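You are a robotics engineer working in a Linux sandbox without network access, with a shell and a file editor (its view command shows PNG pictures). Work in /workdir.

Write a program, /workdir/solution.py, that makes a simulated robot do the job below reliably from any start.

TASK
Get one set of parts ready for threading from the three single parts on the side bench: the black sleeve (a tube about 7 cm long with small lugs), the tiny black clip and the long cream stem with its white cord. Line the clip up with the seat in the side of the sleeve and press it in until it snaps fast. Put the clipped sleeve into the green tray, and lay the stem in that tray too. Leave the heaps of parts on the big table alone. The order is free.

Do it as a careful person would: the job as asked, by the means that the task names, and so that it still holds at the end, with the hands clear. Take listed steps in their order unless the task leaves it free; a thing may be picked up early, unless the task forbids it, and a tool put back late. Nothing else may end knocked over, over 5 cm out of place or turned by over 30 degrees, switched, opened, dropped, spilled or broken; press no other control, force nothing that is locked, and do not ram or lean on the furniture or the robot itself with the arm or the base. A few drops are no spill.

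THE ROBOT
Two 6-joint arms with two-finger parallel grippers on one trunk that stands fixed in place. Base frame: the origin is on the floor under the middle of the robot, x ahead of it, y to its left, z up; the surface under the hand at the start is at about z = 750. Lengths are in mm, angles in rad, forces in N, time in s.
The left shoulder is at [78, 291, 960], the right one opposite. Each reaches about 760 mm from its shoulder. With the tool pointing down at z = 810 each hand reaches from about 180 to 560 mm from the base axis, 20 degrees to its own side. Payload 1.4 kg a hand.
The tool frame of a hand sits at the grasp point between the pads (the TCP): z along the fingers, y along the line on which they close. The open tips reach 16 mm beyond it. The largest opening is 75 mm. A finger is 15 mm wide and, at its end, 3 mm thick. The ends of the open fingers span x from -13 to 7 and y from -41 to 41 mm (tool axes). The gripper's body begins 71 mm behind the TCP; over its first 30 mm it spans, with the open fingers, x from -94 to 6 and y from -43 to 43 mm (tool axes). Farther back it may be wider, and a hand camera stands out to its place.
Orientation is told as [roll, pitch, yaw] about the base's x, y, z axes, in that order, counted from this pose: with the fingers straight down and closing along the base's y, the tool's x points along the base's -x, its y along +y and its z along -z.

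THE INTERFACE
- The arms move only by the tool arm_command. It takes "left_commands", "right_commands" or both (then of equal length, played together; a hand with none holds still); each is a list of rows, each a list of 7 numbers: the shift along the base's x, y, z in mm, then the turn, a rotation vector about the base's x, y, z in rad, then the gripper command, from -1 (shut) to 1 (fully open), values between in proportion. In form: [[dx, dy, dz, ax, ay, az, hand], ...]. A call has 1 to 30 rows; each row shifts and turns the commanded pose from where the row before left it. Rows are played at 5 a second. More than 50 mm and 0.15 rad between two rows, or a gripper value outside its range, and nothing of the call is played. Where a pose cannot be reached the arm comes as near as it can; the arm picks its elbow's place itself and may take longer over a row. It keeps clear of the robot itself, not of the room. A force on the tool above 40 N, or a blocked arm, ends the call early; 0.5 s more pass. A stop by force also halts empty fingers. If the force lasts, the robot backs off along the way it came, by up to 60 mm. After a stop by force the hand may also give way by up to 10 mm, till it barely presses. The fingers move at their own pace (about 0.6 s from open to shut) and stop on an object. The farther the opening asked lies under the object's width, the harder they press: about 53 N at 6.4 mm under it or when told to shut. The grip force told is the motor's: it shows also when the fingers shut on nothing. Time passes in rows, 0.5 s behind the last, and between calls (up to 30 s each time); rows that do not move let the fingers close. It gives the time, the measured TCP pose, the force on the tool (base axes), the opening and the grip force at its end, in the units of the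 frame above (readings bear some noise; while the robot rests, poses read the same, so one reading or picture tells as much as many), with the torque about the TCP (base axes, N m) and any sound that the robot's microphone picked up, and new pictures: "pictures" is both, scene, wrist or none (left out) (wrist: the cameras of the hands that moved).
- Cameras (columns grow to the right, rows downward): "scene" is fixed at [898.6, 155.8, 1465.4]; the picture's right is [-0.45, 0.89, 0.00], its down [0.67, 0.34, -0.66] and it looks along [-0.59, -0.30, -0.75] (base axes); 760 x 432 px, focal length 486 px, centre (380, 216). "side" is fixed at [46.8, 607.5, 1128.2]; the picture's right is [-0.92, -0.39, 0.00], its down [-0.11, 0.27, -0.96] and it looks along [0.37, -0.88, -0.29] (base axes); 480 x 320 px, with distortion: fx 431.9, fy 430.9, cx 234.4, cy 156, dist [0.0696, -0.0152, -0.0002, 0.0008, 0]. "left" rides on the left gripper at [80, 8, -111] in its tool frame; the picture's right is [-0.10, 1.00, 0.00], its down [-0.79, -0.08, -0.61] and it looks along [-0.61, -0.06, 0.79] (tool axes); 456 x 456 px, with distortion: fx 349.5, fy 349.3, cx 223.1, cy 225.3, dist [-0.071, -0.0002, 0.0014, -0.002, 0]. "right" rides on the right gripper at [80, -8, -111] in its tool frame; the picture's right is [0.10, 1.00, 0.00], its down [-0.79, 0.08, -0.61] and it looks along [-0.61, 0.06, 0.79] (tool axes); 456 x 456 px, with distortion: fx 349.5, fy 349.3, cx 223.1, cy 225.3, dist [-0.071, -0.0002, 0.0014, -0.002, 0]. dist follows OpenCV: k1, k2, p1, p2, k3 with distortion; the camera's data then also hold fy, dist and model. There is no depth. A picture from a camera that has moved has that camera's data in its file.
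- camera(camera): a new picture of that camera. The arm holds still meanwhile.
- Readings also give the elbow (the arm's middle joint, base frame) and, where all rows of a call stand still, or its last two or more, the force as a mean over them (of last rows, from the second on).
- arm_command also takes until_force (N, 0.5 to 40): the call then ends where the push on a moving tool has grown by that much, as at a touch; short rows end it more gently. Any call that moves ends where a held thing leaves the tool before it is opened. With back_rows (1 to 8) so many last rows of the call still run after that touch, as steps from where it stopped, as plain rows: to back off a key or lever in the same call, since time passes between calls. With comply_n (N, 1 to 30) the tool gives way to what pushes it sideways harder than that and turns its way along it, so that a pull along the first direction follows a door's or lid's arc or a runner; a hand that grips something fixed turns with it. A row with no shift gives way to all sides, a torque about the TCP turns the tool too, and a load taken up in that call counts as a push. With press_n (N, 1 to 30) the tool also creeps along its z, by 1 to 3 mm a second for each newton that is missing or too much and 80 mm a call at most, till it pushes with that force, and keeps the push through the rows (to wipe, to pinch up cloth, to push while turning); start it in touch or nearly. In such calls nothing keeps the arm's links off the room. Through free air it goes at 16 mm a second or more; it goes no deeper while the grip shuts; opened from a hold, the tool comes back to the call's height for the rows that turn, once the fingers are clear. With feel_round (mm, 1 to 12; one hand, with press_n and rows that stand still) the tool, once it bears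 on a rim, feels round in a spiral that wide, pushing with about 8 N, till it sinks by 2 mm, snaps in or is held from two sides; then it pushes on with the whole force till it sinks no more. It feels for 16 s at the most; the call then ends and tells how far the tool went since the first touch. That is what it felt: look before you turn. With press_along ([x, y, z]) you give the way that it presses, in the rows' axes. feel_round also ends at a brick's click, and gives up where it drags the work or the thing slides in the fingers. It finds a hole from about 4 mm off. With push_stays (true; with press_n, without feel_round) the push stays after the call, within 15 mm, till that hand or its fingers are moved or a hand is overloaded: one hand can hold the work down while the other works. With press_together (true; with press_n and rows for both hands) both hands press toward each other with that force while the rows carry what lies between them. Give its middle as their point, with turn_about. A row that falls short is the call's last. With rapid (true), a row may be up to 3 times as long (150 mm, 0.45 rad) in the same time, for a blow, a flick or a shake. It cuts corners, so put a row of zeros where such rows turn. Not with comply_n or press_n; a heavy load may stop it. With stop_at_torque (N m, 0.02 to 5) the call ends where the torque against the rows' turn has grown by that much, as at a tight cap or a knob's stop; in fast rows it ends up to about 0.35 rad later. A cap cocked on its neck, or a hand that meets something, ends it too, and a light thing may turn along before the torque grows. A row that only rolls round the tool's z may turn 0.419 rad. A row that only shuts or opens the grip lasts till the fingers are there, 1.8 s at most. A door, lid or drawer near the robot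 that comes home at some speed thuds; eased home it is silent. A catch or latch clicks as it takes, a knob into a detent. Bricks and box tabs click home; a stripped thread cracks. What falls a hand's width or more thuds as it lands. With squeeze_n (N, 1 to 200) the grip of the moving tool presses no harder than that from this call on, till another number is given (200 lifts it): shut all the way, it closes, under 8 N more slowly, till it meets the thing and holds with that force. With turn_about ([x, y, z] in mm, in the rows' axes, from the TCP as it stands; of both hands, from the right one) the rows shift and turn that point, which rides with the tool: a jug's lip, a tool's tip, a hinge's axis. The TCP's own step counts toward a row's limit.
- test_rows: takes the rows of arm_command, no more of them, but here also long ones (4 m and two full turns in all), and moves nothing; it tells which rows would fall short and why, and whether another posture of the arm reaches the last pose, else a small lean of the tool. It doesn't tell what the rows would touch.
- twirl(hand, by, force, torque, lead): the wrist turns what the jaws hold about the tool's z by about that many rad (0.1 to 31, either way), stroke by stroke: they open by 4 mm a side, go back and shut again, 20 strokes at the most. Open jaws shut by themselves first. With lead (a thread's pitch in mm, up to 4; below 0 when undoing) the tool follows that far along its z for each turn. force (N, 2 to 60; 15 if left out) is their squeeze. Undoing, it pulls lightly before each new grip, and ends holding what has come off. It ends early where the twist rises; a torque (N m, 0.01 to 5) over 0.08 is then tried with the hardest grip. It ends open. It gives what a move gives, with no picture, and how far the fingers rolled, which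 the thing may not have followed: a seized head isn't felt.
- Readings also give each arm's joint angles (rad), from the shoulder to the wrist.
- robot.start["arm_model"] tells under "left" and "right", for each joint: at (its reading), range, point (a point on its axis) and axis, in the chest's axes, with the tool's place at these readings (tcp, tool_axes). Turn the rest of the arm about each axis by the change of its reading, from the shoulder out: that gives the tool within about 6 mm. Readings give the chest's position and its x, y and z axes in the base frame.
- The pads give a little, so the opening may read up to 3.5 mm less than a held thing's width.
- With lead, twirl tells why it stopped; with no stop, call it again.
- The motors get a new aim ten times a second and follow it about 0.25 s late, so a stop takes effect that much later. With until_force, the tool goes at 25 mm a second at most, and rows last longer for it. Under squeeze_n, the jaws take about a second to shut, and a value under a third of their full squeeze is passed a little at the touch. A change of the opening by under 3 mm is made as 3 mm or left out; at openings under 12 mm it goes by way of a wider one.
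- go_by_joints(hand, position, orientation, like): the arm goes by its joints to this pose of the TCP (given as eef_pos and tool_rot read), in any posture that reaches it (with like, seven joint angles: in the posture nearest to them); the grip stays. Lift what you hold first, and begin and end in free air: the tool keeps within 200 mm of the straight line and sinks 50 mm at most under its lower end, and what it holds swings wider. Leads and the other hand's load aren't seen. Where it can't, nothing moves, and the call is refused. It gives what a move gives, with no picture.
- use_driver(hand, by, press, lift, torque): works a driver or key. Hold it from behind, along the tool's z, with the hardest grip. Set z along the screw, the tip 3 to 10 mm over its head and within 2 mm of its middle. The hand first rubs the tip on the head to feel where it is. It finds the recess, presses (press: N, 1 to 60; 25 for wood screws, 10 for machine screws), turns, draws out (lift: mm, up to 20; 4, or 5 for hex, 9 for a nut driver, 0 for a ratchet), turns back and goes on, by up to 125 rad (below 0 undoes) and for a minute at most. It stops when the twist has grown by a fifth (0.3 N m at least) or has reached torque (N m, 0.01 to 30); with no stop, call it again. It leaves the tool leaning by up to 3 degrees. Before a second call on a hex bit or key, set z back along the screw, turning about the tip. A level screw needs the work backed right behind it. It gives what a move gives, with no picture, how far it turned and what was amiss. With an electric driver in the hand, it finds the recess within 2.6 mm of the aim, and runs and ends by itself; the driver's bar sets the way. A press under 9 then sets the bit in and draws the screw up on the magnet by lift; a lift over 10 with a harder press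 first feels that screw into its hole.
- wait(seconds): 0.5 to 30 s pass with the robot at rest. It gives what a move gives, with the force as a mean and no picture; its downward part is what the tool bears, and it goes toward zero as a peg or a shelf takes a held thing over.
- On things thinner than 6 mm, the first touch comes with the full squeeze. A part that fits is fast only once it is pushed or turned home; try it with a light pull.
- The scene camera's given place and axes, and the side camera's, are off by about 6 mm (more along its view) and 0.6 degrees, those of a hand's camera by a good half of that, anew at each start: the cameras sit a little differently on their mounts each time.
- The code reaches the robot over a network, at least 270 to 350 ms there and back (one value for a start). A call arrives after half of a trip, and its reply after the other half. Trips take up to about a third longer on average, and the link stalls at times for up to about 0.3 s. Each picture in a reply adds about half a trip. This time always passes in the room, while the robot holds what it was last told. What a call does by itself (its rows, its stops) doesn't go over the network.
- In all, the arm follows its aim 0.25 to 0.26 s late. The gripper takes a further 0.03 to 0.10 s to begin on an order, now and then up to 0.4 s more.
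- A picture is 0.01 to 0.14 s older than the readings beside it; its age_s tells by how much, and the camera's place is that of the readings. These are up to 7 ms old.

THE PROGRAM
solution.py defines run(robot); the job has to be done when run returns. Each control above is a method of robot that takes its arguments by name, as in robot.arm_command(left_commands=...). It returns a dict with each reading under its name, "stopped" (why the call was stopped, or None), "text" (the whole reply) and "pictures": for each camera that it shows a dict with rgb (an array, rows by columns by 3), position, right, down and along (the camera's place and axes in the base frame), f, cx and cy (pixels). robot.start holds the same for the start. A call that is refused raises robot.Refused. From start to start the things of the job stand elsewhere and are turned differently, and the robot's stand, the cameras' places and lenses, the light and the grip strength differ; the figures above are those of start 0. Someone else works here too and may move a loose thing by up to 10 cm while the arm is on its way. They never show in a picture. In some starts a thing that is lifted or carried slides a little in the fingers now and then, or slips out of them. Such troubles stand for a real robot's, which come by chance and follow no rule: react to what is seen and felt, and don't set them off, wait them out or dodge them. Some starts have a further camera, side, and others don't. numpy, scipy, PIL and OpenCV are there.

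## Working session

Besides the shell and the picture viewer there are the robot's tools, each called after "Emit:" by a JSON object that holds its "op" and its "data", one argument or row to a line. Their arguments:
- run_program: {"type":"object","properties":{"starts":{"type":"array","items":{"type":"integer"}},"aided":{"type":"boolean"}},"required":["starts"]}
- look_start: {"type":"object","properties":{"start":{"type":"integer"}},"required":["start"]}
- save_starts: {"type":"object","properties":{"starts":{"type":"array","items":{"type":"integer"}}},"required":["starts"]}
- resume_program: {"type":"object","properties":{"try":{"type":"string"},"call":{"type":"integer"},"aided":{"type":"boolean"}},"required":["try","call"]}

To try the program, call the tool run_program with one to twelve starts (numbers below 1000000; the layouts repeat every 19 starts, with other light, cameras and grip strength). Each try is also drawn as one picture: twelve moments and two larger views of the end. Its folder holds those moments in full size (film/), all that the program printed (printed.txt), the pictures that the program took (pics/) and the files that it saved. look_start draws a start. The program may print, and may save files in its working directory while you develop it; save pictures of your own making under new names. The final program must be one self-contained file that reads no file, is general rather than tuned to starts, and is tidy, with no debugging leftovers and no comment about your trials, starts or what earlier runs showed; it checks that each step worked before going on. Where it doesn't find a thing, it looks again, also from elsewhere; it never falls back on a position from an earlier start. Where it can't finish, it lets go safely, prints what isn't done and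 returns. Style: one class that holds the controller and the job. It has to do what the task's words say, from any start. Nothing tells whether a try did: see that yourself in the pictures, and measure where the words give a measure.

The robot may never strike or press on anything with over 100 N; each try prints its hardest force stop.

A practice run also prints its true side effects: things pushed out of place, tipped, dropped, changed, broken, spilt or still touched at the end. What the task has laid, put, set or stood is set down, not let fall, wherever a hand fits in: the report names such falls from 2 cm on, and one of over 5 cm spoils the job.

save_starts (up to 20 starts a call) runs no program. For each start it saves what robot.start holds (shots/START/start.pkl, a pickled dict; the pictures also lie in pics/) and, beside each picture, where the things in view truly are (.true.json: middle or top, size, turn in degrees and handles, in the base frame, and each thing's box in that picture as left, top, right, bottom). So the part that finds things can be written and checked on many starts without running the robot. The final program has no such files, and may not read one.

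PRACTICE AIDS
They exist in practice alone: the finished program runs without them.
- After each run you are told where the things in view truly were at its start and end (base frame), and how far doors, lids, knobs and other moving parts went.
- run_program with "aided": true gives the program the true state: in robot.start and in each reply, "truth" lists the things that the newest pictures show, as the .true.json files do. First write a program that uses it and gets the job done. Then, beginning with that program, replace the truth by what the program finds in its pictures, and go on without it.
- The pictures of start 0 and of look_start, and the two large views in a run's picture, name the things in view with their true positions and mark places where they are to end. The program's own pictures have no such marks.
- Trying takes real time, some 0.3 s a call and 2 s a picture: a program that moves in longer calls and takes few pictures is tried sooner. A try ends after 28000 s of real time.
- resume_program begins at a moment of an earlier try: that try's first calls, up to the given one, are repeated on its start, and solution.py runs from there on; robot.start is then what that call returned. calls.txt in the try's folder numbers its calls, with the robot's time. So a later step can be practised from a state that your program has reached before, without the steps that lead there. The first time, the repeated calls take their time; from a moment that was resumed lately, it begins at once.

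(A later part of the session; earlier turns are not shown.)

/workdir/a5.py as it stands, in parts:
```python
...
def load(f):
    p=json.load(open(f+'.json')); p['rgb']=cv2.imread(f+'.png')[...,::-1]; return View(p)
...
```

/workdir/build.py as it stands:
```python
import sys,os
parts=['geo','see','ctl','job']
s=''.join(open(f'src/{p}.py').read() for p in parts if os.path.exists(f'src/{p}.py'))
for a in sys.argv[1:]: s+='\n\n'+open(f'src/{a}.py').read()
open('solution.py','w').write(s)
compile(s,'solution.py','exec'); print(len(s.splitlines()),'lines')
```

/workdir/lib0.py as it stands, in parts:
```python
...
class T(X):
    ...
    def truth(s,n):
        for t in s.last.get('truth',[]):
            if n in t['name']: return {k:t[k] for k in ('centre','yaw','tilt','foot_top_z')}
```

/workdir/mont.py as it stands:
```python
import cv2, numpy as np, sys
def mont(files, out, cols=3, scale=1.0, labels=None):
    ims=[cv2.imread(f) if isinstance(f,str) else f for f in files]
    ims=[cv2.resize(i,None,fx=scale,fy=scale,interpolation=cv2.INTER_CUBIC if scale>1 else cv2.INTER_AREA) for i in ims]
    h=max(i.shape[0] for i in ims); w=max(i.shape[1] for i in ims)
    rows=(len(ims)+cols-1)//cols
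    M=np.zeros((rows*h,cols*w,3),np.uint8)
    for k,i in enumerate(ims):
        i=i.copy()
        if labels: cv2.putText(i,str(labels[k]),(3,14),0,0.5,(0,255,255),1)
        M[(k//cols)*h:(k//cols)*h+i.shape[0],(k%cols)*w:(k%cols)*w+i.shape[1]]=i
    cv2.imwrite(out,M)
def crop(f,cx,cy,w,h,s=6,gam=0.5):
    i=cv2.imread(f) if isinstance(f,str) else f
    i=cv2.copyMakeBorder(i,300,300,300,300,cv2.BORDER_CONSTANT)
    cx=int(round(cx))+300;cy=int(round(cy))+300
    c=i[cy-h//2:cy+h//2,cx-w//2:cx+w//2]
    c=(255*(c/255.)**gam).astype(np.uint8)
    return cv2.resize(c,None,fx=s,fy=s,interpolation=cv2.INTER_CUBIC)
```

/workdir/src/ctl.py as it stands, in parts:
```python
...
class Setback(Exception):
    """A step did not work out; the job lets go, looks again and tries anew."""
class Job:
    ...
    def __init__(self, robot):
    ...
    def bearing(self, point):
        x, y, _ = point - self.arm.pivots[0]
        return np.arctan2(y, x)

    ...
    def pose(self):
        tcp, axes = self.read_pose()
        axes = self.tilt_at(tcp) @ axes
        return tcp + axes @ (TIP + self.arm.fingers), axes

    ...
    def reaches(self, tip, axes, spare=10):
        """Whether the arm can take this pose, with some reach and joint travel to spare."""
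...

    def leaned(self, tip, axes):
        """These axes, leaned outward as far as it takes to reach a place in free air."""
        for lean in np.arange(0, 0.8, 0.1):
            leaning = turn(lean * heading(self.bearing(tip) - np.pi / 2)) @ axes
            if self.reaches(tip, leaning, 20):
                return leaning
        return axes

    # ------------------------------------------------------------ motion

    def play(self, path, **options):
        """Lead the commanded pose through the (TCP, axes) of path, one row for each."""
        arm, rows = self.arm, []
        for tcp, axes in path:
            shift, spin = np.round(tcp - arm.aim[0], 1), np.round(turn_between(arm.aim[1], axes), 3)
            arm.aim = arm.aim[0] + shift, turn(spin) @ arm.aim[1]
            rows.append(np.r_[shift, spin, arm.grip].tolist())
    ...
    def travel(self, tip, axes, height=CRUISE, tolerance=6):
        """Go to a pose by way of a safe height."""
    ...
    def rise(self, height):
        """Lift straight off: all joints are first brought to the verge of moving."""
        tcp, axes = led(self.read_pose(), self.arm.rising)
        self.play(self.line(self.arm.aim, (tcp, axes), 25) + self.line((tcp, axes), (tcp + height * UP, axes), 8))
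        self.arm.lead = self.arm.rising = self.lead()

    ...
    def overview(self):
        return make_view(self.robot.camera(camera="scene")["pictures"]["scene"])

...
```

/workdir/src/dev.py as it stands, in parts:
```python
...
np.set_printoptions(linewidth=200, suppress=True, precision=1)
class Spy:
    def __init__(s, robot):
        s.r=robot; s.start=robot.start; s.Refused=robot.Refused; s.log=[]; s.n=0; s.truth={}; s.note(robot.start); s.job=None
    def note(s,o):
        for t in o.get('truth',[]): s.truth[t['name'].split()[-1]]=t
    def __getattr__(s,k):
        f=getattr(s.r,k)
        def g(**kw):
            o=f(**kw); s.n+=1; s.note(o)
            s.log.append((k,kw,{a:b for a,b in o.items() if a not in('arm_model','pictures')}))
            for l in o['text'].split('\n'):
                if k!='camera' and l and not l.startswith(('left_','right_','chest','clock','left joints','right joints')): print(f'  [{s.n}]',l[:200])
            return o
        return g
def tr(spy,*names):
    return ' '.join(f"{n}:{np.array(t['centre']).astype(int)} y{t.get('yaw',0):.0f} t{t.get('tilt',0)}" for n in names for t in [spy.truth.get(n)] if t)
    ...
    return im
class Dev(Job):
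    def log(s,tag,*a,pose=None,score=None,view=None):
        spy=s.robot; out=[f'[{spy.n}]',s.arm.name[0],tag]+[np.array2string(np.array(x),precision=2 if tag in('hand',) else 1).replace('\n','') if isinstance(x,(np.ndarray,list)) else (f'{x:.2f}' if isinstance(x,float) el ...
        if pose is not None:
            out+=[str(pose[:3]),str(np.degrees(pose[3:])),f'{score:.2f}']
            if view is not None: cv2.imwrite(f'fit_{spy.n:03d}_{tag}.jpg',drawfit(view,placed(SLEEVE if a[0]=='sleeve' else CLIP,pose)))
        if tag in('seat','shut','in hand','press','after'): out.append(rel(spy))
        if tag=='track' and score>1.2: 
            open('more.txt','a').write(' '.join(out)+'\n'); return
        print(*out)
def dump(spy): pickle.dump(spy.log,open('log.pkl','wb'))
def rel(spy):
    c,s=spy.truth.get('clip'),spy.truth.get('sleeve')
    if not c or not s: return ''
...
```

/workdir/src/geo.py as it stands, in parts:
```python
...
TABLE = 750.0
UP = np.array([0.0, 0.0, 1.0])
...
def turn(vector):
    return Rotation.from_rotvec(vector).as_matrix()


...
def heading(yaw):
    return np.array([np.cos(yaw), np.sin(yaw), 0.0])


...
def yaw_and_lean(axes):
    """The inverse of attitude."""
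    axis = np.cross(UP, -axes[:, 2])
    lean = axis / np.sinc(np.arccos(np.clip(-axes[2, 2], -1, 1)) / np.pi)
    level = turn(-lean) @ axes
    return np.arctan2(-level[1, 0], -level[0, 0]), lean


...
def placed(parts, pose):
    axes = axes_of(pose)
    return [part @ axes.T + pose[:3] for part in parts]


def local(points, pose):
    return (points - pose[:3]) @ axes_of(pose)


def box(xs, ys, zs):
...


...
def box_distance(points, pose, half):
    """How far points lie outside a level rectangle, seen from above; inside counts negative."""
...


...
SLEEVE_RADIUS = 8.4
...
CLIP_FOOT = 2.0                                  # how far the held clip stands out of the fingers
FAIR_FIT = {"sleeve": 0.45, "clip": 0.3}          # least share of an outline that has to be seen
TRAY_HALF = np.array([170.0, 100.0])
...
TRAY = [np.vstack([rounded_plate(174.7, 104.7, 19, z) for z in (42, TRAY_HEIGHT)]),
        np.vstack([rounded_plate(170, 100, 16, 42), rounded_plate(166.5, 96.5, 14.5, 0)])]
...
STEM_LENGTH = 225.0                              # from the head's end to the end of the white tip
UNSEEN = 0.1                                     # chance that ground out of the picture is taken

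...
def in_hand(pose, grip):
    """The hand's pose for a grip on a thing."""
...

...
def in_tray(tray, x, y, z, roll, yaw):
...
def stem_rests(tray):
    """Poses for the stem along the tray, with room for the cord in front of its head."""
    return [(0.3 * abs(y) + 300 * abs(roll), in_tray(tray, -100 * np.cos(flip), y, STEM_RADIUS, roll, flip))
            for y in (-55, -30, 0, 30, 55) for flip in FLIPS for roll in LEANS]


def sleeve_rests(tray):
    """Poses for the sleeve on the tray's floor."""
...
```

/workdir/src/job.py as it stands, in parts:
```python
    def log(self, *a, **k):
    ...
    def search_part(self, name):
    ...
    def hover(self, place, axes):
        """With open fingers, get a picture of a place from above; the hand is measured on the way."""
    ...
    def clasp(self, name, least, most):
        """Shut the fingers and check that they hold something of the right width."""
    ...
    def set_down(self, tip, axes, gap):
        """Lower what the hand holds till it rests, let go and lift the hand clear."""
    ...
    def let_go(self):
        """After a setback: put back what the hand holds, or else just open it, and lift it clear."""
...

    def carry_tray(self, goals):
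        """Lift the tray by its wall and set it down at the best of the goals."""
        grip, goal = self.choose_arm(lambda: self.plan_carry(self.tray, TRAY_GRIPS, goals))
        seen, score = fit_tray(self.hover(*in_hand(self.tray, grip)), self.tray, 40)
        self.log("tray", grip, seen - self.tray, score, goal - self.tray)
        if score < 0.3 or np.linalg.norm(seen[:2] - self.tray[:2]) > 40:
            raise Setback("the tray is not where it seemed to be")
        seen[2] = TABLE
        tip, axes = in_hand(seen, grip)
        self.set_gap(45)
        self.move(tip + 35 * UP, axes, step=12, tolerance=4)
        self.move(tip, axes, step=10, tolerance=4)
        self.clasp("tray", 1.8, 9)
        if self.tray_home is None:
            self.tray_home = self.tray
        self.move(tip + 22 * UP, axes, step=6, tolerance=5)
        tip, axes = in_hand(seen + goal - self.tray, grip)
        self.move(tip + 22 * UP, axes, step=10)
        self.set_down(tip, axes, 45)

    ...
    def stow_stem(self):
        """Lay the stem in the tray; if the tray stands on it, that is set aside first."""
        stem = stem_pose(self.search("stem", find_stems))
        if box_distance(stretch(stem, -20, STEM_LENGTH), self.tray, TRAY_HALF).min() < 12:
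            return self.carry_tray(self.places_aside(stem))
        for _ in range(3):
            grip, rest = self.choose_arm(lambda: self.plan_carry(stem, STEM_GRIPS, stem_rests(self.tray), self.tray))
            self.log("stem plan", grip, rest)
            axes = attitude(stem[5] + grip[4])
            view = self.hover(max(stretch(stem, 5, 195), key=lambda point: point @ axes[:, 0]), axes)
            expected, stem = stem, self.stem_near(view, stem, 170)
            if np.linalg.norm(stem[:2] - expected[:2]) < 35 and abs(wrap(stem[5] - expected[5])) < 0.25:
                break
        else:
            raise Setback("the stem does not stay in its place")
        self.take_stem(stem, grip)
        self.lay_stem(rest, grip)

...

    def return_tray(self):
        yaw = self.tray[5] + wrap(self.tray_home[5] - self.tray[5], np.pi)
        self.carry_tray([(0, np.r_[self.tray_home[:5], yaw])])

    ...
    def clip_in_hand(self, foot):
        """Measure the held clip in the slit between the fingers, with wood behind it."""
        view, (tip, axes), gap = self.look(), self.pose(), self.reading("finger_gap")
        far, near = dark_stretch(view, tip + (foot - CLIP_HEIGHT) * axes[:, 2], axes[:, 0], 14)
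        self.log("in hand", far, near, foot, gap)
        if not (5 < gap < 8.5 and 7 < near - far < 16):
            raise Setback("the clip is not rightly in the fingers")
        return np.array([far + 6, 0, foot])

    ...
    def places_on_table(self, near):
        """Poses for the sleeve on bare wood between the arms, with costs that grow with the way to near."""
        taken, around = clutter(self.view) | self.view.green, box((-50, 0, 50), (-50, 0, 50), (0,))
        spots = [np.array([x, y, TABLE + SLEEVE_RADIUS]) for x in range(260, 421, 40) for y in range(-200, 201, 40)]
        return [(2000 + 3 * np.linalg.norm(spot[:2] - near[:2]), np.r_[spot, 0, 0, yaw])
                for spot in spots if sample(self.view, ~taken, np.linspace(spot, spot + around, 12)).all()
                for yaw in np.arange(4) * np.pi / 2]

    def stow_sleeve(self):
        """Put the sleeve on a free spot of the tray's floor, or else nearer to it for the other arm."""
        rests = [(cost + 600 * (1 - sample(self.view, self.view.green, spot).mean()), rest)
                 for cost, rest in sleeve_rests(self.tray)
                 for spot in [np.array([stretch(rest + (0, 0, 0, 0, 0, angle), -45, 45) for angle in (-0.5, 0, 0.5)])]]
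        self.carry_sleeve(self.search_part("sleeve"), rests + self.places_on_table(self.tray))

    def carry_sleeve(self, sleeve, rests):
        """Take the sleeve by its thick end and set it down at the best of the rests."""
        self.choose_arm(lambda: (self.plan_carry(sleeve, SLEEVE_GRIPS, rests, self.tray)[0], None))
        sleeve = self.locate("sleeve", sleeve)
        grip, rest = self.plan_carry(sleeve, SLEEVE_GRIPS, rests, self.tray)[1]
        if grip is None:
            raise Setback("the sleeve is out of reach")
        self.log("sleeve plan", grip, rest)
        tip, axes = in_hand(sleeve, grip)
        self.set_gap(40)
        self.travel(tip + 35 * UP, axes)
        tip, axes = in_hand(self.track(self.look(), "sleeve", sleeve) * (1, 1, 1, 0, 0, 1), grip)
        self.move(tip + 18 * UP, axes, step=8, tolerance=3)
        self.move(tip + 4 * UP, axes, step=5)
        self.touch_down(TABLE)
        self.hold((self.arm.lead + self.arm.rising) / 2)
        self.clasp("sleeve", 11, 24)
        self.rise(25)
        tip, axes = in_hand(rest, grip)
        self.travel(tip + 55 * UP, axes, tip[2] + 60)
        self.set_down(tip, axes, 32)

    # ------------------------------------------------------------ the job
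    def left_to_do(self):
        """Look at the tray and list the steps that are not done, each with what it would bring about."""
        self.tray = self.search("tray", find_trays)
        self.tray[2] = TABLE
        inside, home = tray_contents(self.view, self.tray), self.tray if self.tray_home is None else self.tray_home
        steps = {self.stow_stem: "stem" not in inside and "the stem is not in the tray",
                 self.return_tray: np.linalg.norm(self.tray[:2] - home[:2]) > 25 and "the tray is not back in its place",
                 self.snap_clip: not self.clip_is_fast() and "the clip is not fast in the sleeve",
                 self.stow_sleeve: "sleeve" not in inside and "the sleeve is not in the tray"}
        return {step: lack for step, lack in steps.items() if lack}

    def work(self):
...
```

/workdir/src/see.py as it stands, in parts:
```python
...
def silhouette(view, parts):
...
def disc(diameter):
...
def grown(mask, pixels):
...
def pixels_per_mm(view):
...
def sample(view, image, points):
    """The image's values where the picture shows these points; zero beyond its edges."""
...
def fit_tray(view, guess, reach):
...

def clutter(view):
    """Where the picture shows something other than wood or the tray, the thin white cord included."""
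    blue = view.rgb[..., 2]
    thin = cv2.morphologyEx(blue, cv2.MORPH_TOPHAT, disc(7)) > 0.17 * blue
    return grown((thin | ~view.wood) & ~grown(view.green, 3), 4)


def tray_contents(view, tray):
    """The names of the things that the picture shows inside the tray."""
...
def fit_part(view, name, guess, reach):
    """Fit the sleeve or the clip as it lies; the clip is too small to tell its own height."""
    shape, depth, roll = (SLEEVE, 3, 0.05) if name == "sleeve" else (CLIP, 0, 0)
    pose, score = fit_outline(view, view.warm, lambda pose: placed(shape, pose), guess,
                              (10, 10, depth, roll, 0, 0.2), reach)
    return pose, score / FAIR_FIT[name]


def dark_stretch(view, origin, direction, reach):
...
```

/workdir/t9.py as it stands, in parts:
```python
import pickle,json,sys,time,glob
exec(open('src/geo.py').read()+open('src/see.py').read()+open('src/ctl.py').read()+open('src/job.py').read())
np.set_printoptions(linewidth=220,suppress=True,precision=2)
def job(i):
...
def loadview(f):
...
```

View /workdir/runs/033_start0/film.png

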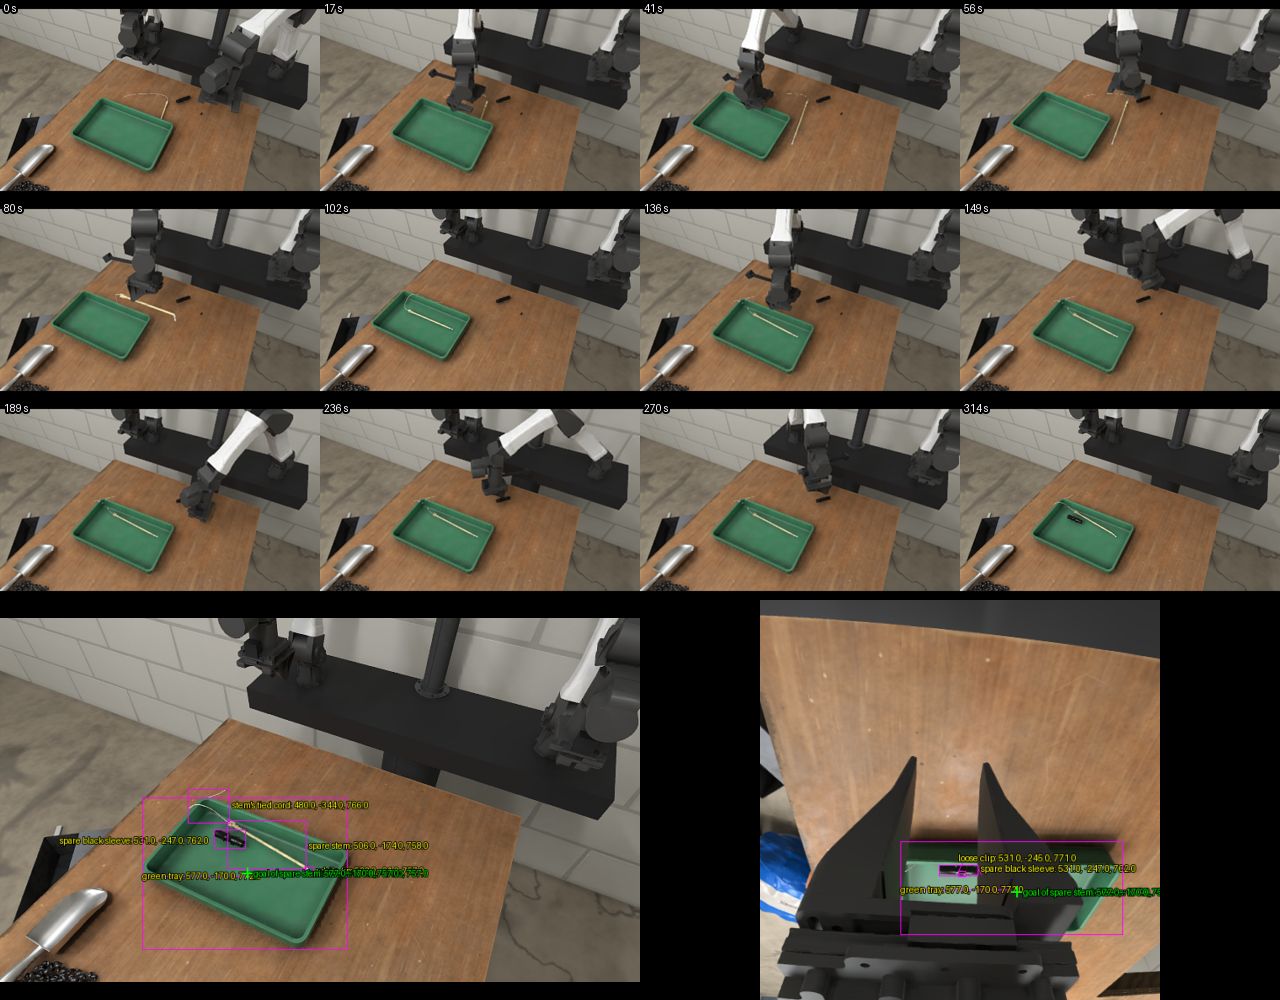

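```bash
cd /workdir
head -32 runs/033_start0/printed.txt | cut -c1-170; python3 - <<'E'
import glob
from mont import *
ims=[]
for s in (0,7,8):
    f=sorted(glob.glob(f'runs/033_start{s}/pics/*scene.png'))[-1]; ims.append(cv2.imread(f)[150:,100:560])
mont(ims,'v/a.png',2,1.3)
E
```

```text
[3] r search tray [ 569.9 -171.5  756.1    0.     0.     1.6]
[3] r left the stem is not in the tray the clip is not fast in the sleeve the sleeve is not in the tray
[4] r search stem [[328.1 -93.3 754. ] [420.8 -75.6 754. ]]
[10] r hand [[ 2.24  1.2   3.18] [ 2.77 -0.13  3.3 ] [ 1.57 -1.32  0.98]] [ 2.06 -0.77  2.49] [-2.03 -3.57  1.95] 0.94
[12] r tray [ 0.  98.5 24.   0.   0. ] [  5.9 -24.9  -0.2   0.    0.   -0. ] 0.97 [   2.8 -100.     0.     0.     0.     0. ]
[16] r clasp tray 2.7 [ 478.  -197.4  776. ]
[30] r search tray [ 570.3 -277.4  750.2    0.     0.     1.6]
[30] r left the stem is not in the tray the tray is not back in its place the clip is not fast in the sleeve the sleeve is not in the tray
[31] r search stem [[326.9 -92.9 754. ] [532.  -56.6 754. ]]
[31] r stem plan [50.  0. -3.  0.  0.] [ 541.9 -377.9  756.     0.     0.     1.6]
[35] r stem [[337.  -94.9 754. ] [520.  -63.3 754. ]] 7.31
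[40] r stem [[338.  -94.  754. ] [488.1 -69.2 754. ]] 3.17
[45] r clasp stem 5. [389.7 -85.  749. ]
[61] r search tray [ 569.7 -277.5  750.2    0.     0.     1.6]
[61] r left the tray is not back in its place the clip is not fast in the sleeve the sleeve is not in the tray
[64] r tray [ 0.  98.5 24.   0.   0. ] [ 7.1 -0.1  0.   0.   0.  -0. ] 0.92 [  0.2 106.    0.    0.    0.    0. ]
[69] r clasp tray 2.7 [ 478.3 -278.7  772.4]
[82] r search tray [ 571.3 -167.5  753.     0.     0.     1.6]
[82] r left the clip is not fast in the sleeve the sleeve is not in the tray
[83] r search sleeve [286.7 -30.7 758.4   0.    0.    2.5]
[84] r search clip [323.7  70.7 752.5   0.    0.   -3.1]
[90] l hand [[-0.61  0.26  4.78] [-0.92 -0.28  5.25] [-1.44 -0.25  5.13]] [-0.49 -0.86  5.05] [-1.37  0.13 -4.4 ] 0.95
[92] l recognise sleeve [301.4 -32.9 762.1] [  0.5   0.  320. ] 2.01
[94] l recognise clip [337.6  68.1 752.5] [  0.    0.  175.2] 2.13
[98] l recognise clip [334.9  71.4 752.5] [  0.    0.  177.7] 2.24
[105] l table 755.00
[108] l track clip [330.3  70.  757.5] [  0.    0.  170.7] 1.17
[108] l pick [-4.3  1.1 -0.8] [ 0.4  0.5 -6.9]
[111] l track clip [330.6  71.1 757.5] [  0.    0.  176.6] 1.08
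[111] l pick [-0.8 -1.1 -1.8] [ 0.2  0.4 -1.2]
[114] l pick [-1.   0.6  0.6] [ 0.3  0.5 -2.3]
[116] l clasp clip 6.3 [330.6  71.5 756.8]
```

View /workdir/v/a.png

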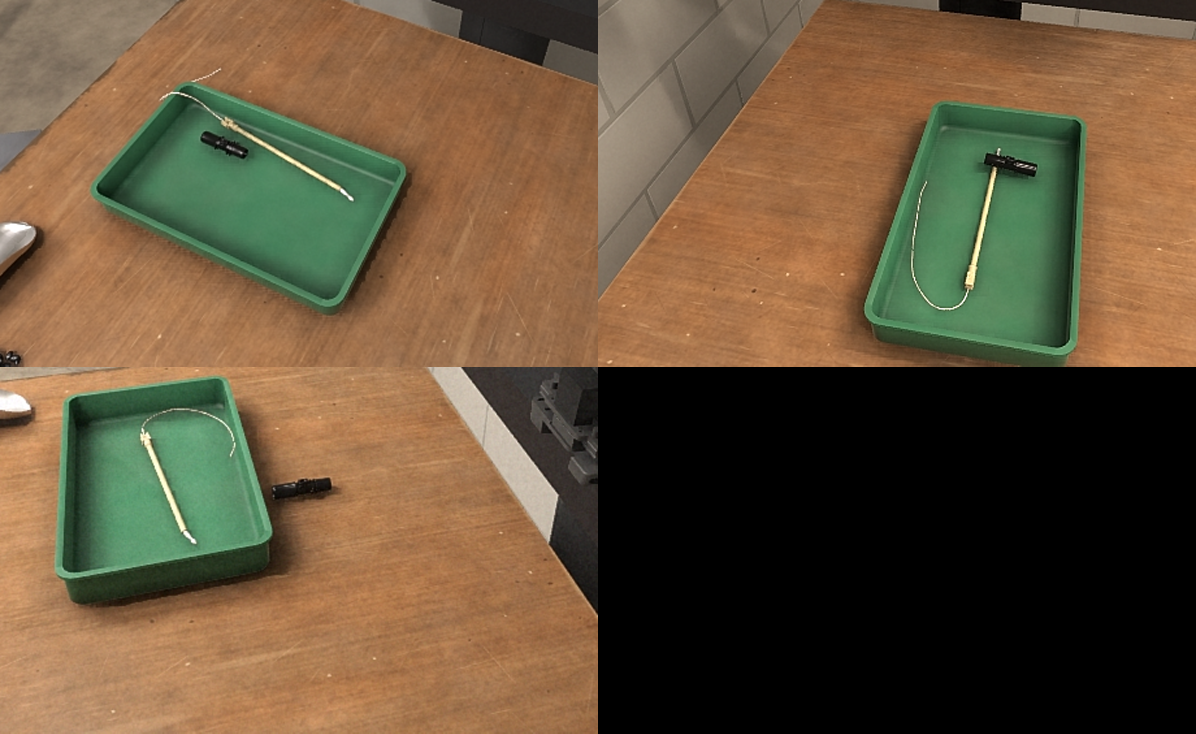

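```bash
cd /workdir && python3 - <<'E'
g=open('src/geo.py').read()
g=g.replace("FAIR_FIT =","BLUR_DEPTH = 2.0                                 # blur shrinks a dark figure, so it seems this much lower\nFAIR_FIT =")
open('src/geo.py','w').write(g)
s=open('src/see.py').read()
s=s.replace('''                              (10, 10, depth, roll, 0, 0.2), reach)
''','''                              (10, 10, depth, roll, 0, 0.2), reach)
    if name == "sleeve":
        pose[:3] += (view.eye - pose[:3]) * BLUR_DEPTH / (view.eye[2] - pose[2])
''')
open('src/see.py','w').write(s)
j=open('src/job.py').read()
j=j.replace("np.array([far + 6, 0, foot])","np.array([far + 5.2, 0, foot])")
j=j.replace('''        taken, around = clutter(self.view) | self.view.green, box((-50, 0, 50), (-50, 0, 50), (0,))''','''        bare, around = ~clutter(self.view), box(range(-50, 51, 10), range(-50, 51, 10), (0,))''')
j=j.replace('''for spot in spots if sample(self.view, ~taken, np.linspace(spot, spot + around, 12)).all()
''','''for spot in spots
                if box_distance(spot, self.tray, TRAY_HALF) > 120 and sample(self.view, bare, spot + around).all()
''')
a=j.index("        rests = [(cost + 600 *"); b=j.index('        self.carry_sleeve(self.search_part("sleeve"), rests')
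j=j[:a]+'''        free, around = ~grown(~self.view.green, 3), box(range(-40, 41, 5), range(-20, 21, 5), (-SLEEVE_RADIUS,))
        rests = [(cost + 3000 * (1 - sample(self.view, free, placed([around], rest)[0]).mean()), rest)
                 for cost, rest in sleeve_rests(self.tray)]
'''+j[b:]
open('src/job.py','w').write(j)
E
cat > src/x7.py <<'E'
class D2(Dev):
    film=False
    def lay_stem(s,*a):
        s.film=True; super().lay_stem(*a); s.film=False; s.snap(); raise KeyboardInterrupt
    def snap(s):
        o=s.robot.camera(camera='scene'); c=s.robot.truth.get('cord'); print(s.robot.n,s.pose()[0],np.degrees(yaw_and_lean(s.pose()[1])[1]),tr(s.robot,'stem','cord'),{k:v for k,v in c.items() if k in('size','corners')})
    def move(s,*a,**k):
        super().move(*a,**k)
        if s.film: s.snap()
def run(robot):
    spy=Spy(robot); j=D2(spy)
    try: j.work()
    except KeyboardInterrupt: pass
    except Exception: traceback.print_exc()
    dump(spy)
E
python3 build.py dev x7
```

```text
1264 lines
```

Emit:
{"op": "run_program", "data": {
  "starts": [0],
  "aided": true
}}

```text
start 0: the program ran to its end; ended at 101 s after 66 calls; force stops 0; side effects: finished tray was pushed out of place; picture: runs/034_start0/film.png
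truly, at the start (base frame, mm): spare black sleeve middle [294.0, -32.0, 758.0], turned -39.0 degrees; green tray middle [575.0, -173.0, 776.0], turned 2.0 degrees; spare stem middle [439.0, -74.0, 754.0], turned 10.0 degrees; loose clip middle [330.0, 70.0, 752.0], turned 180.0 degrees; stem's tied cord middle [339.0, -191.0, 752.0]
truly, at the end (base frame, mm): spare black sleeve middle [294.0, -32.0, 758.0], turned -39.0 degrees; green tray middle [566.0, -377.0, 772.0], turned 1.0 degrees; spare stem middle [532.0, -382.0, 759.0], turned -89.0 degrees; stem's tied cord middle [465.0, -310.0, 770.0]; white tip middle [534.0, -496.0, 757.0], turned to -1.2 degrees (shut 0.0, open 90.0); loose clip middle [330.0, 70.0, 752.0], turned 180.0 degrees; steel scoop middle [850.0, -400.0, 771.0], turned 0.0 degrees
truly, parts that move: white tip turns from 0 (shut) to 90 (open) degrees: -1.2 at the start, -79.2 to -1.2 on the way, -1.2 at the end
0. ] 0.49 [   2.8 -100.     0.     0.     0.     0. ]
[18] r clasp tray 2.7 [ 460.9 -173.   772.6]
[32] r search tray [ 559.1 -380.6  751.1    0.     0.     1.6]
[32] r left the stem is not in the tray the tray is not back in its place the clip is not fast in the sleeve the sleeve is not in the tray
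[33] r search stem [[327.8 -94.5 754. ] [532.4 -56.1 754. ]]
[33] r stem plan [50.  0. -3.  0.  0.] [ 527.4 -281.1  756.     0.     0.     4.7]
[36] r stem [[338.  -97.1 754. ] [520.8 -64.3 754. ]] 7.99
[40] r stem [[340.1 -97.6 754. ] [502.7 -70.2 754. ]] 4.44
[45] r clasp stem 5. [389.  -90.4 749.2]
48 [388.4 -90.8 805.4] [-0.1 -0.1  0. ] stem:[439 -78 811] y10 t91 cord:[ 364 -165  768] y0 t0 {'corners': [[338.0, -96.0, 812.0], [311.0, -116.0, 791.0], [454.0, -230.0, 751.0], [454.0, -230.0, 751.0]]}
50 [391.7 -88.3 918.5] [-0.1 -0.1  0. ] stem:[443 -75 924] y10 t90 cord:[ 332 -123  829] y0 t0 {'corners': [[343.0, -93.0, 925.0], [312.0, -104.0, 888.0], [381.0, -173.0, 751.0], [381.0, -173.0, 751.0]]}
52 [ 532.7 -521.4  953.1] [-10.  -21.8   0. ] stem:[ 531 -571  971] y-90 t111 cord:[ 492 -436  854] y0 t0 {'corners': [[433.0, -427.0, 751.0], [433.0, -427.0, 751.0], [531.0, -471.0, 953.0], [528.0, -446.0, 934.0]]}
54 [ 531.9 -393.3  865. ] [-1.3 -6.1  0. ] stem:[ 533 -446  874] y-89 t96 cord:[ 474 -359  802] y0 t0 {'corners': [[517.0, -317.0, 849.0], [419.0, -439.0, 751.0], [419.0, -439.0, 751.0], [531.0, -344.0, 872.0]]}
56 [ 527.8 -332.7  807.9] [ 0.4  0.  -0. ] stem:[ 530 -385  815] y-89 t90 cord:[ 464 -315  780] y0 t0 {'corners': [[502.0, -257.0, 808.0], [431.0, -391.0, 751.0], [436.0, -413.0, 751.0], [528.0, -272.0, 817.0]]}
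58 [ 530.1 -330.   771. ] [ 0.3 -0.2  0. ] stem:[ 532 -383  778] y-89 t91 cord:[ 464 -314  772] y0 t0 {'corners': [[502.0, -256.0, 786.0], [431.0, -391.0, 751.0], [436.0, -413.0, 751.0], [531.0, -270.0, 780.0]]}
60 [ 530.  -329.2  751.2] [ 0.4  0.  -0. ] stem:[ 532 -382  760] y-89 t90 cord:[ 465 -311  770] y0 t0 {'corners': [[504.0, -255.0, 772.0], [431.0, -385.0, 751.0], [437.0, -406.0, 751.0], [530.0, -269.0, 760.0]]}
65 [ 530.5 -329.4  816.8] [ 0.2 -0.1  0. ] stem:[ 532 -382  759] y-89 t90 cord:[ 465 -310  770] y0 t0 {'corners': [[504.0, -255.0, 772.0], [431.0, -385.0, 751.0], [437.0, -406.0, 751.0], [530.0, -269.0, 760.0]]}
66 [ 530.5 -329.4  816.8] [ 0.2 -0.1  0. ] stem:[ 532 -382  759] y-89 t90 cord:[ 465 -310  770] y0 t0 {'corners': [[504.0, -255.0, 772.0], [431.0, -385.0, 751.0], [437.0, -406.0, 751.0], [530.0, -269.0, 760.0]]}
```

```bash
cd /workdir && head -8 runs/034_start0/printed.txt | cut -c1-190; ls runs/034_start0/pics | grep png | head -12; python3 - <<'E'
import pickle
L=pickle.load(open('runs/034_start0/log.pkl','rb'))
for i,(k,kw,o) in enumerate(L[:33]):
    t=[t for t in o.get('truth',[]) if 'tray' in t['name']]
    print(i+1,k,kw.get('camera',''),o.get('clock'),o['right_eef_pos'],o['right_tool_rot'],o['right_finger_gap'],[(x['centre'],x['yaw']) for x in t])
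E
```

```text
[3] r search tray [ 569.9 -171.5  756.2    0.     0.     1.6]
[3] r left the stem is not in the tray the clip is not fast in the sleeve the sleeve is not in the tray
[4] r search stem [[328.1 -93.3 754. ] [420.8 -75.6 754. ]]
[10] r hand [[ 1.34  0.64  3.08] [ 1.89 -0.86  3.08] [ 1.15 -0.88  0.72]] [ 1.27 -0.81  2.3 ] [-1.65 -3.23  1.63] 0.94
[12] r tray [ 0.  98.5 24.   0.   0. ] [-8.8 -0.2  0.   0.   0.  -0. ] 0.49 [   2.8 -100.     0.     0.     0.     0. ]
[18] r clasp tray 2.7 [ 460.9 -173.   772.6]
[32] r search tray [ 559.1 -380.6  751.1    0.     0.     1.6]
[32] r left the stem is not in the tray the tray is not back in its place the clip is not fast in the sleeve the sleeve is not in the tray
000_left.png
000_right.png
000_scene.png
000_side.png
003_scene.png
004_scene.png
007_right.png
009_right.png
011_right.png
014_right.png
039_scene.png
040_scene.png
1 arm_command  2.1 [342.7, -194.6, 966.2] [0.005, 0.002, 0.0] 75.0 [([575.0, -173.0, 776.0], 2.0)]
2 arm_command  4.1 [211.4, -298.1, 956.6] [0.003, -0.005, -0.002] 75.0 [([575.0, -173.0, 776.0], 2.0)]Traceback (most recent call last):
  File "<stdin>", line 5, in <module>
KeyError: 'right_eef_pos'
```

```bash
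cd /workdir && python3 - <<'E'
import pickle
L=pickle.load(open('runs/034_start0/log.pkl','rb'))
for i,(k,kw,o) in enumerate(L[:33]):
    t=[t for t in o.get('truth',[]) if 'tray' in t['name']]
    print(i+1,k[:3],kw.get('camera',''),o.get('clock'),o.get('right_eef_pos'),o.get('right_finger_gap'),[(x['centre'],x['yaw']) for x in t])
from mont import *
mont([f'runs/034_start0/pics/{n}_right.png' for n in ('007','009','011','014')],'v/a.png',4,0.65)
E
```

```text
1 arm  2.1 [342.7, -194.6, 966.2] 75.0 [([575.0, -173.0, 776.0], 2.0)]
2 arm  4.1 [211.4, -298.1, 956.6] 75.0 [([575.0, -173.0, 776.0], 2.0)]
3 cam scene None None None [([575.0, -173.0, 776.0], 2.0)]
4 cam scene None None None [([575.0, -173.0, 776.0], 2.0)]
5 arm  11.3 [469.4, -163.0, 853.0] 75.0 [([570.0, -234.0, 776.0], 1.0)]
6 cam right None None None [([565.0, -272.0, 772.0], 2.0)]
7 arm  13.2 [431.3, -162.7, 848.8] 75.0 [([565.0, -272.0, 772.0], 2.0)]
8 cam right None None None [([565.0, -272.0, 772.0], 2.0)]
9 arm  15.3 [470.1, -200.6, 856.6] 75.0 [([565.0, -272.0, 772.0], 2.0)]
10 cam right None None None [([565.0, -272.0, 772.0], 2.0)]
11 arm  17.4 [467.9, -165.9, 854.3] 75.0 [([565.0, -272.0, 772.0], 2.0)]
12 cam right None None None [([565.0, -272.0, 772.0], 2.0)]
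13 arm  19.9 [467.9, -165.6, 854.5] 45.0 [([565.0, -272.0, 772.0], 2.0)]
14 arm  21.4 [457.5, -173.0, 822.9] 45.0 [([565.0, -272.0, 772.0], 2.0)]
15 arm  22.4 [457.7, -174.1, 824.0] 45.0 [([565.0, -272.0, 772.0], 2.0)]
16 arm  24.1 [463.2, -170.4, 801.0] 45.0 [([565.0, -272.0, 772.0], 2.0)]
17 arm  25.4 [457.7, -173.3, 790.2] 45.0 [([565.0, -272.0, 772.0], 2.0)]
18 arm  27.5 [458.5, -172.7, 790.4] 2.7 [([561.0, -273.0, 772.0], 1.0)]
19 arm  29.2 [453.7, -173.1, 799.6] 2.7 [([555.0, -273.0, 776.0], 1.0)]
20 arm  30.7 [455.2, -172.5, 809.8] 2.7 [([556.0, -272.0, 787.0], 1.0)]
21 arm  31.8 [459.0, -171.0, 813.8] 2.7 [([560.0, -271.0, 792.0], 1.0)]
22 arm  34.9 [462.3, -271.5, 813.4] 2.7 [([562.0, -373.0, 793.0], 0.0)]
23 arm  36.0 [464.2, -272.5, 811.9] 2.7 [([565.0, -373.0, 793.0], 1.0)]
24 arm  37.1 [462.6, -273.1, 809.0] 2.7 [([564.0, -373.0, 791.0], 1.0)]
25 arm  39.3 [464.4, -275.7, 790.6] 2.7 [([566.0, -375.0, 773.0], 1.0)]
26 arm  40.4 [463.8, -277.9, 790.4] 2.7 [([566.0, -378.0, 773.0], 1.0)]
27 arm  42.3 [466.9, -282.6, 791.9] 45.1 [([566.0, -378.0, 772.0], 1.0)]
28 arm  44.2 [463.7, -283.4, 811.1] 45.1 [([566.0, -378.0, 772.0], 1.0)]
29 arm  45.3 [462.4, -275.9, 834.6] 45.1 [([566.0, -378.0, 772.0], 1.0)]
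30 arm  46.4 [462.8, -275.5, 850.3] 45.1 [([566.0, -378.0, 772.0], 1.0)]
31 arm  50.3 [214.6, -294.0, 963.9] 45.1 [([566.0, -378.0, 772.0], 1.0)]
32 cam scene None None None [([566.0, -378.0, 772.0], 1.0)]
33 cam scene None None None [([566.0, -378.0, 772.0], 1.0)]
```

View /workdir/v/a.png

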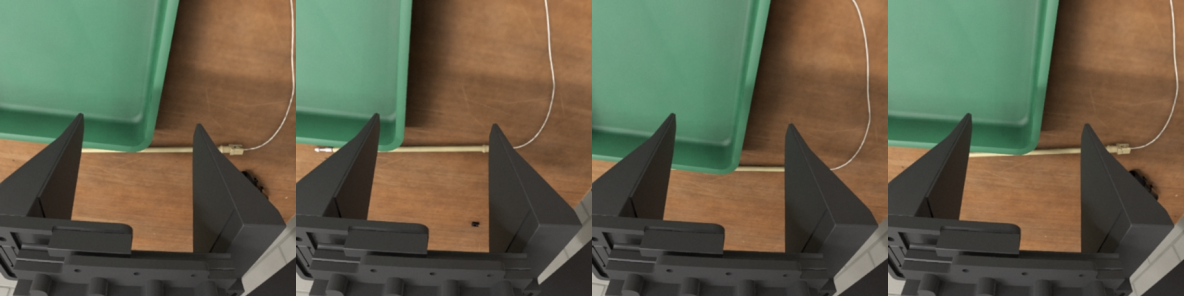

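```bash
cd /workdir
python3 - <<'E'
s=open('src/see.py').read()
s=s.replace('''def clutter(view):''','''def tray_is_at(view, pose):
    """Whether the picture shows next to no green outside this pose of the tray, and no wood inside."""
    figure, margin = silhouette(view, placed(TRAY, pose)) > 0, 14 * pixels_per_mm(view)
    brown = (view.orange > 0.5 * view.rgb[..., 0]) & ~grown(silhouette(view, view.hidden), 4)
    wrong = (view.green & ~grown(figure, margin)) | (brown & ~grown(~figure, margin))
    wrong = cv2.morphologyEx(wrong.astype(np.uint8), cv2.MORPH_OPEN, disc(5))
    return wrong.sum() <= 0.03 * figure.sum()


def clutter(view):''')
open('src/see.py','w').write(s)
g=open('src/geo.py').read()
g=g.replace("-100 * np.cos(flip)","-92 * np.cos(flip)")
g=g.replace("UNSEEN =","CORD_FREE = 1045.0                               # height of the stem's head at which the cord clears the tray\nUNSEEN =")
open('src/geo.py','w').write(g)
c=open('src/ctl.py').read()
a=c.index("    def leaned("); b=c.index("    # ------------------------------------------------------------ motion")
c=c[:a]+'''    def leaned(self, pose, grip):
        """The hand's pose for holding a thing in the air, leaned outward about it as far as reach demands."""
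        tip, axes = in_hand(pose, grip)
        for angle in np.arange(0, 1.25, 0.1):
            lean = turn(angle * heading(self.bearing(tip) - np.pi / 2))
            hand = pose[:3] + lean @ (tip - pose[:3]), lean @ axes
            if self.reaches(*hand, 25):
                return hand
        raise Setback("the arm cannot lift so high")

'''+c[b:]
open('src/ctl.py','w').write(c)
j=open('src/job.py').read()
j=j.replace('''        seen, score = fit_tray(self.hover(*in_hand(self.tray, grip)), self.tray, 40)
''','''        view = self.hover(*in_hand(self.tray, grip))
        seen, score = fit_tray(view, self.tray, 40)
''')
j=j.replace("if score < 0.3 or np.linalg.norm(seen[:2] - self.tray[:2]) > 40:","if score < 0.3 or np.linalg.norm(seen[:2] - self.tray[:2]) > 45 or not tray_is_at(view, seen):")
j=j.replace('''        self.clasp("tray", 1.8, 9)
''','''        self.check_tray()
        self.clasp("tray", 1.8, 9)
''')
j=j.replace('''    def carry_tray(self, goals):''','''    def check_tray(self):
        if not tray_is_at(self.overview(), self.tray):
            raise Setback("the tray has been moved")

    def carry_tray(self, goals):''')
a=j.index("    def lay_stem("); b=j.index("    def return_tray(")
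j=j[:a]+'''    def lay_stem(self, stem, rest, grip):
        """Lift the stem till the cord hangs free, and bring it down head first: the cord trails into the tray."""
        x, y, _ = local(rest[:3], self.tray)
        entry = in_tray(self.tray, -x, -np.copysign(15, y), CORD_FREE - TABLE, 0, rest[5] - self.tray[5])
        low = rest + np.r_[12 * heading(rest[5]) + 55 * UP, 0, 0, 0]
        self.rise(25)
        for pose in (stem + (0, 0, 60, 0, 0, 0), stem + (0, 0, 190, 0, 0, 0), entry):
            self.move(*self.leaned(pose, grip), step=20)
        self.check_tray()
        self.move(*self.leaned(0.4 * entry + 0.6 * low, grip), step=15)
        self.move(*in_hand(low, grip), step=12, tolerance=8)
        self.move(*in_hand(rest + np.r_[12 * heading(rest[5]) + 25 * UP, 0, 0, 0], grip), step=10)
        self.set_down(*in_hand(rest, grip), 26)

'''+j[b:]
j=j.replace("self.lay_stem(rest, grip)","self.lay_stem(stem, rest, grip)")
j=j.replace('''        self.travel(tip + 55 * UP, axes, tip[2] + 60)
''','''        self.travel(tip + 55 * UP, axes, tip[2] + 60)
        self.check_tray()
''')
j=j.replace('''        inside, home = tray_contents(self.view, self.tray), self.tray if self.tray_home is None else self.tray_home
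''','''        if self.tray_home is not None and np.linalg.norm(self.tray[:2] - self.tray_home[:2]) < 20:
            self.tray_home = None
        inside = tray_contents(self.view, self.tray)
''')
j=j.replace("np.linalg.norm(self.tray[:2] - home[:2]) > 25 and","self.tray_home is not None and")
open('src/job.py','w').write(j)
d=open('src/dev.py').read()
d=d.replace('''    def note(s,o):
        for t in o.get('truth',[]): s.truth[t['name'].split()[-1]]=t''','''    def note(s,o):
        for t in o.get('truth',[]):
            n=t['name'].split()[-1]; old=s.truth.get(n); s.truth[n]=t
            if old and n in('tray','sleeve','clip','stem') and s.job and s.job.arm.grip>-1 and np.linalg.norm(np.subtract(t['centre'],old['centre']))>12: print(f'  [{s.n}] MOVED',n,old['centre'],t['centre'])''').replace("s.truth={}; s.note(robot.start); s.job=None","s.truth={}; s.job=None; s.note(robot.start)")
d=d.replace("class Dev(Job):\n","class Dev(Job):\n    def __init__(s,spy):\n        super().__init__(spy); spy.job=s\n")
d=d.replace("        print(*out)\n","        open('more.txt','a').write(' '.join(out)+'\\n')\n        if tag in s.shown: print(*out)\n    shown=()\n").replace("""        if tag=='track' and score>1.2: 
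            open('more.txt','a').write(' '.join(out)+'\\n'); return
""","")
d=d.replace("print(f'  [{s.n}]',l[:200])","say(f'  [{s.n}]',l[:200])").replace("print(f'  [{s.n}] MOVED'","say(f'  [{s.n}] MOVED'")
d=d.replace("class Spy:","def say(*a):\n    print(*a); open('more.txt','a').write(' '.join(map(str,a))+'\\n')\nclass Spy:")
d=d.replace("class Dev(Job):\n","class Dev(Job):\n    def let_go(s):\n        import sys; open('more.txt','a').write(f'[{s.robot.n}] SETBACK {sys.exc_info()[1]}\\n'); print(f'   at [{s.robot.n}]'); super().let_go()\n")
open('src/dev.py','w').write(d)
E
cat > t14.py <<'E'
from t9 import *
for f,tr in (('runs/034_start0/pics/014_right.png',[561,-171.7,756,0,0,1.6]),('runs/033_start0/pics/014_right.png',[575.8,-196.4,756,0,0,1.6])):
    v=loadview(f); p,s=fit_tray(v,np.array(tr),40); print(p,s,tray_is_at(v,p))
E
python3 t14.py; python3 build.py dev x6
```

```text
[ 561.2  -171.9   756.01    0.      0.      1.54] 0.24637681245803833 False
[ 574.6  -188.31  756.29    0.      0.      1.54] 0.7575757503509521 True
1285 lines
```

Emit:
{"op": "run_program", "data": {
  "starts": [0,1,2,8,11,15],
  "aided": true
}}

```text
start 0: the program ran to its end; ended at 326 s after 201 calls; force stops 0; side effects: none; picture: runs/035_start0/film.png
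truly, at the start (base frame, mm): spare black sleeve middle [294.0, -32.0, 758.0], turned -39.0 degrees; green tray middle [575.0, -173.0, 776.0], turned 2.0 degrees; spare stem middle [439.0, -74.0, 754.0], turned 10.0 degrees; loose clip middle [330.0, 70.0, 752.0], turned 180.0 degrees; stem's tied cord middle [339.0, -191.0, 752.0]
truly, at the end (base frame, mm): spare black sleeve middle [569.0, -246.0, 762.0], turned 90.0 degrees; green tray middle [574.0, -170.0, 772.0], turned 1.0 degrees; spare stem middle [539.0, -161.0, 759.0], turned 90.0 degrees; loose clip middle [569.0, -244.0, 771.0], turned -91.0 degrees; stem's tied cord middle [577.0, -253.0, 756.0]
truly, parts that move: white tip turns from 0 (shut) to 90 (open) degrees: -1.2 at the start, -83.5 to -1.1 on the way, -1.2 at the end
  [158] heard: snap
Done.

start 1: the program ran to its end; ended at 342 s after 226 calls; force stops 0; side effects: none; picture: runs/035_start1/film.png
truly, at the start (base frame, mm): spare black sleeve middle [269.0, 5.0, 758.0], turned 11.0 degrees; green tray middle [525.0, -173.0, 776.0], turned 2.0 degrees; spare stem middle [389.0, -74.0, 754.0], turned 10.0 degrees; loose clip middle [280.0, 70.0, 752.0], turned 180.0 degrees; stem's tied cord middle [289.0, -191.0, 752.0]
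truly, at the end (base frame, mm): spare black sleeve middle [524.0, -259.0, 762.0], turned 91.0 degrees; green tray middle [528.0, -172.0, 772.0], turned 1.0 degrees; spare stem middle [495.0, -170.0, 759.0], turned 90.0 degrees; loose clip middle [524.0, -257.0, 771.0], turned -89.0 degrees; stem's tied cord middle [546.0, -247.0, 756.0]; white tip middle [494.0, -56.0, 757.0], turned to -1.2 degrees (shut 0.0, open 90.0)
truly, parts that move: white tip turns from 0 (shut) to 90 (open) degrees: -1.2 at the start, -80.1 to 1.3 on the way, -1.2 at the end
  [153] heard: snap
  [177] right hand out of reach, approached as far as the arm can: row 5 (row 5: the arm would meet the robot's body; short by 3.0 mm and 0.0 rad)
Setback: the right arm stopped: out of reach.
   at [177]
  [193] right hand out of reach, approached as far as the arm can: row 5 (row 5: the arm would meet the robot's body; short by 4.0 mm and 0.0 rad)
Setback: the right arm stopped: out of reach.
   at [193]
Done.

start 2: the program ran to its end; ended at 295 s after 189 calls; force stops 0; side effects: none; picture: runs/035_start2/film.png
truly, at the start (base frame, mm): spare black sleeve middle [418.0, 144.0, 758.0], turned -70.0 degrees; green tray middle [525.0, -123.0, 776.0], turned 2.0 degrees; spare stem middle [389.0, -24.0, 754.0], turned 10.0 degrees; stem's tied cord middle [289.0, -141.0, 752.0]; loose clip middle [280.0, 120.0, 752.0], turned 180.0 degrees
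truly, at the end (base frame, mm): spare black sleeve middle [553.0, -55.0, 762.0], turned -89.0 degrees; green tray middle [526.0, -124.0, 772.0], turned 1.0 degrees; spare stem middle [497.0, -132.0, 759.0], turned 92.0 degrees; stem's tied cord middle [523.0, -215.0, 759.0]; white tip middle [494.0, -18.0, 757.0], turned to -1.2 degrees (shut 0.0, open 90.0)
truly, parts that move: white tip turns from 0 (shut) to 90 (open) degrees: -1.2 at the start, -72.9 to -1.2 on the way, -1.2 at the end
  [153] heard: snap
Done.

start 8: the program ran to its end; ended at 380 s after 244 calls; force stops 0; side effects: none; picture: runs/035_start8/film.png
truly, at the start (base frame, mm): spare black sleeve middle [400.0, 204.0, 758.0], turned 168.0 degrees; green tray middle [575.0, -73.0, 776.0], turned 2.0 degrees; spare stem middle [439.0, 26.0, 754.0], turned 10.0 degrees; loose clip middle [330.0, 170.0, 752.0], turned 180.0 degrees; stem's tied cord middle [339.0, -91.0, 752.0]
truly, at the end (base frame, mm): spare black sleeve middle [585.0, -145.0, 762.0], turned 92.0 degrees; green tray middle [577.0, -83.0, 772.0], turned 1.0 degrees; spare stem middle [542.0, -88.0, 758.0], turned 88.0 degrees; loose clip middle [585.0, -143.0, 771.0], turned 92.0 degrees
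truly, parts that move: white tip turns from 0 (shut) to 90 (open) degrees: -1.2 at the start, -83 to 0.6 on the way, 0.5 at the end
  [170] heard: snap
Done.

start 11: the program ran to its end; ended at 330 s after 205 calls; force stops 0; side effects: none; picture: runs/035_start11/film.png
truly, at the start (base frame, mm): spare black sleeve middle [382.0, -16.0, 758.0], turned 28.0 degrees; green tray middle [623.0, 126.0, 776.0], turned 92.0 degrees; spare stem middle [524.0, -11.0, 754.0], turned 100.0 degrees; loose clip middle [380.0, -120.0, 752.0], turned -90.0 degrees; stem's tied cord middle [641.0, -110.0, 752.0]
truly, at the end (base frame, mm): spare black sleeve middle [552.0, 162.0, 762.0], turned 2.0 degrees; green tray middle [626.0, 129.0, 772.0], turned 92.0 degrees; spare stem middle [628.0, 124.0, 759.0], turned -178.0 degrees; loose clip middle [554.0, 162.0, 771.0], turned -179.0 degrees
truly, parts that move: white tip turns from 0 (shut) to 90 (open) degrees: -1.2 at the start, -66.6 to -0.8 on the way, -1.2 at the end
  [170] heard: snap
Done.

start 15: the program ran to its end; ended at 319 s after 210 calls; force stops 0; side effects: none; picture: runs/035_start15/film.png
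truly, at the start (base frame, mm): spare black sleeve middle [439.0, 100.0, 758.0], turned 50.0 degrees; green tray middle [525.0, -123.0, 776.0], turned 2.0 degrees; spare stem middle [389.0, -24.0, 754.0], turned 10.0 degrees; stem's tied cord middle [289.0, -141.0, 752.0]; loose clip middle [280.0, 120.0, 752.0], turned 180.0 degrees
truly, at the end (base frame, mm): spare black sleeve middle [511.0, -225.0, 763.0], turned 47.0 degrees; green tray middle [528.0, -125.0, 772.0], turned 2.0 degrees; spare stem middle [492.0, -104.0, 759.0], turned 88.0 degrees; loose clip middle [512.0, -224.0, 772.0], turned -132.0 degrees; stem's tied cord middle [530.0, -194.0, 755.0]
truly, parts that move: white tip turns from 0 (shut) to 90 (open) degrees: -1.2 at the start, -81.1 to -1.1 on the way, -1.2 at the end
  [146] heard: snap
Done.
```

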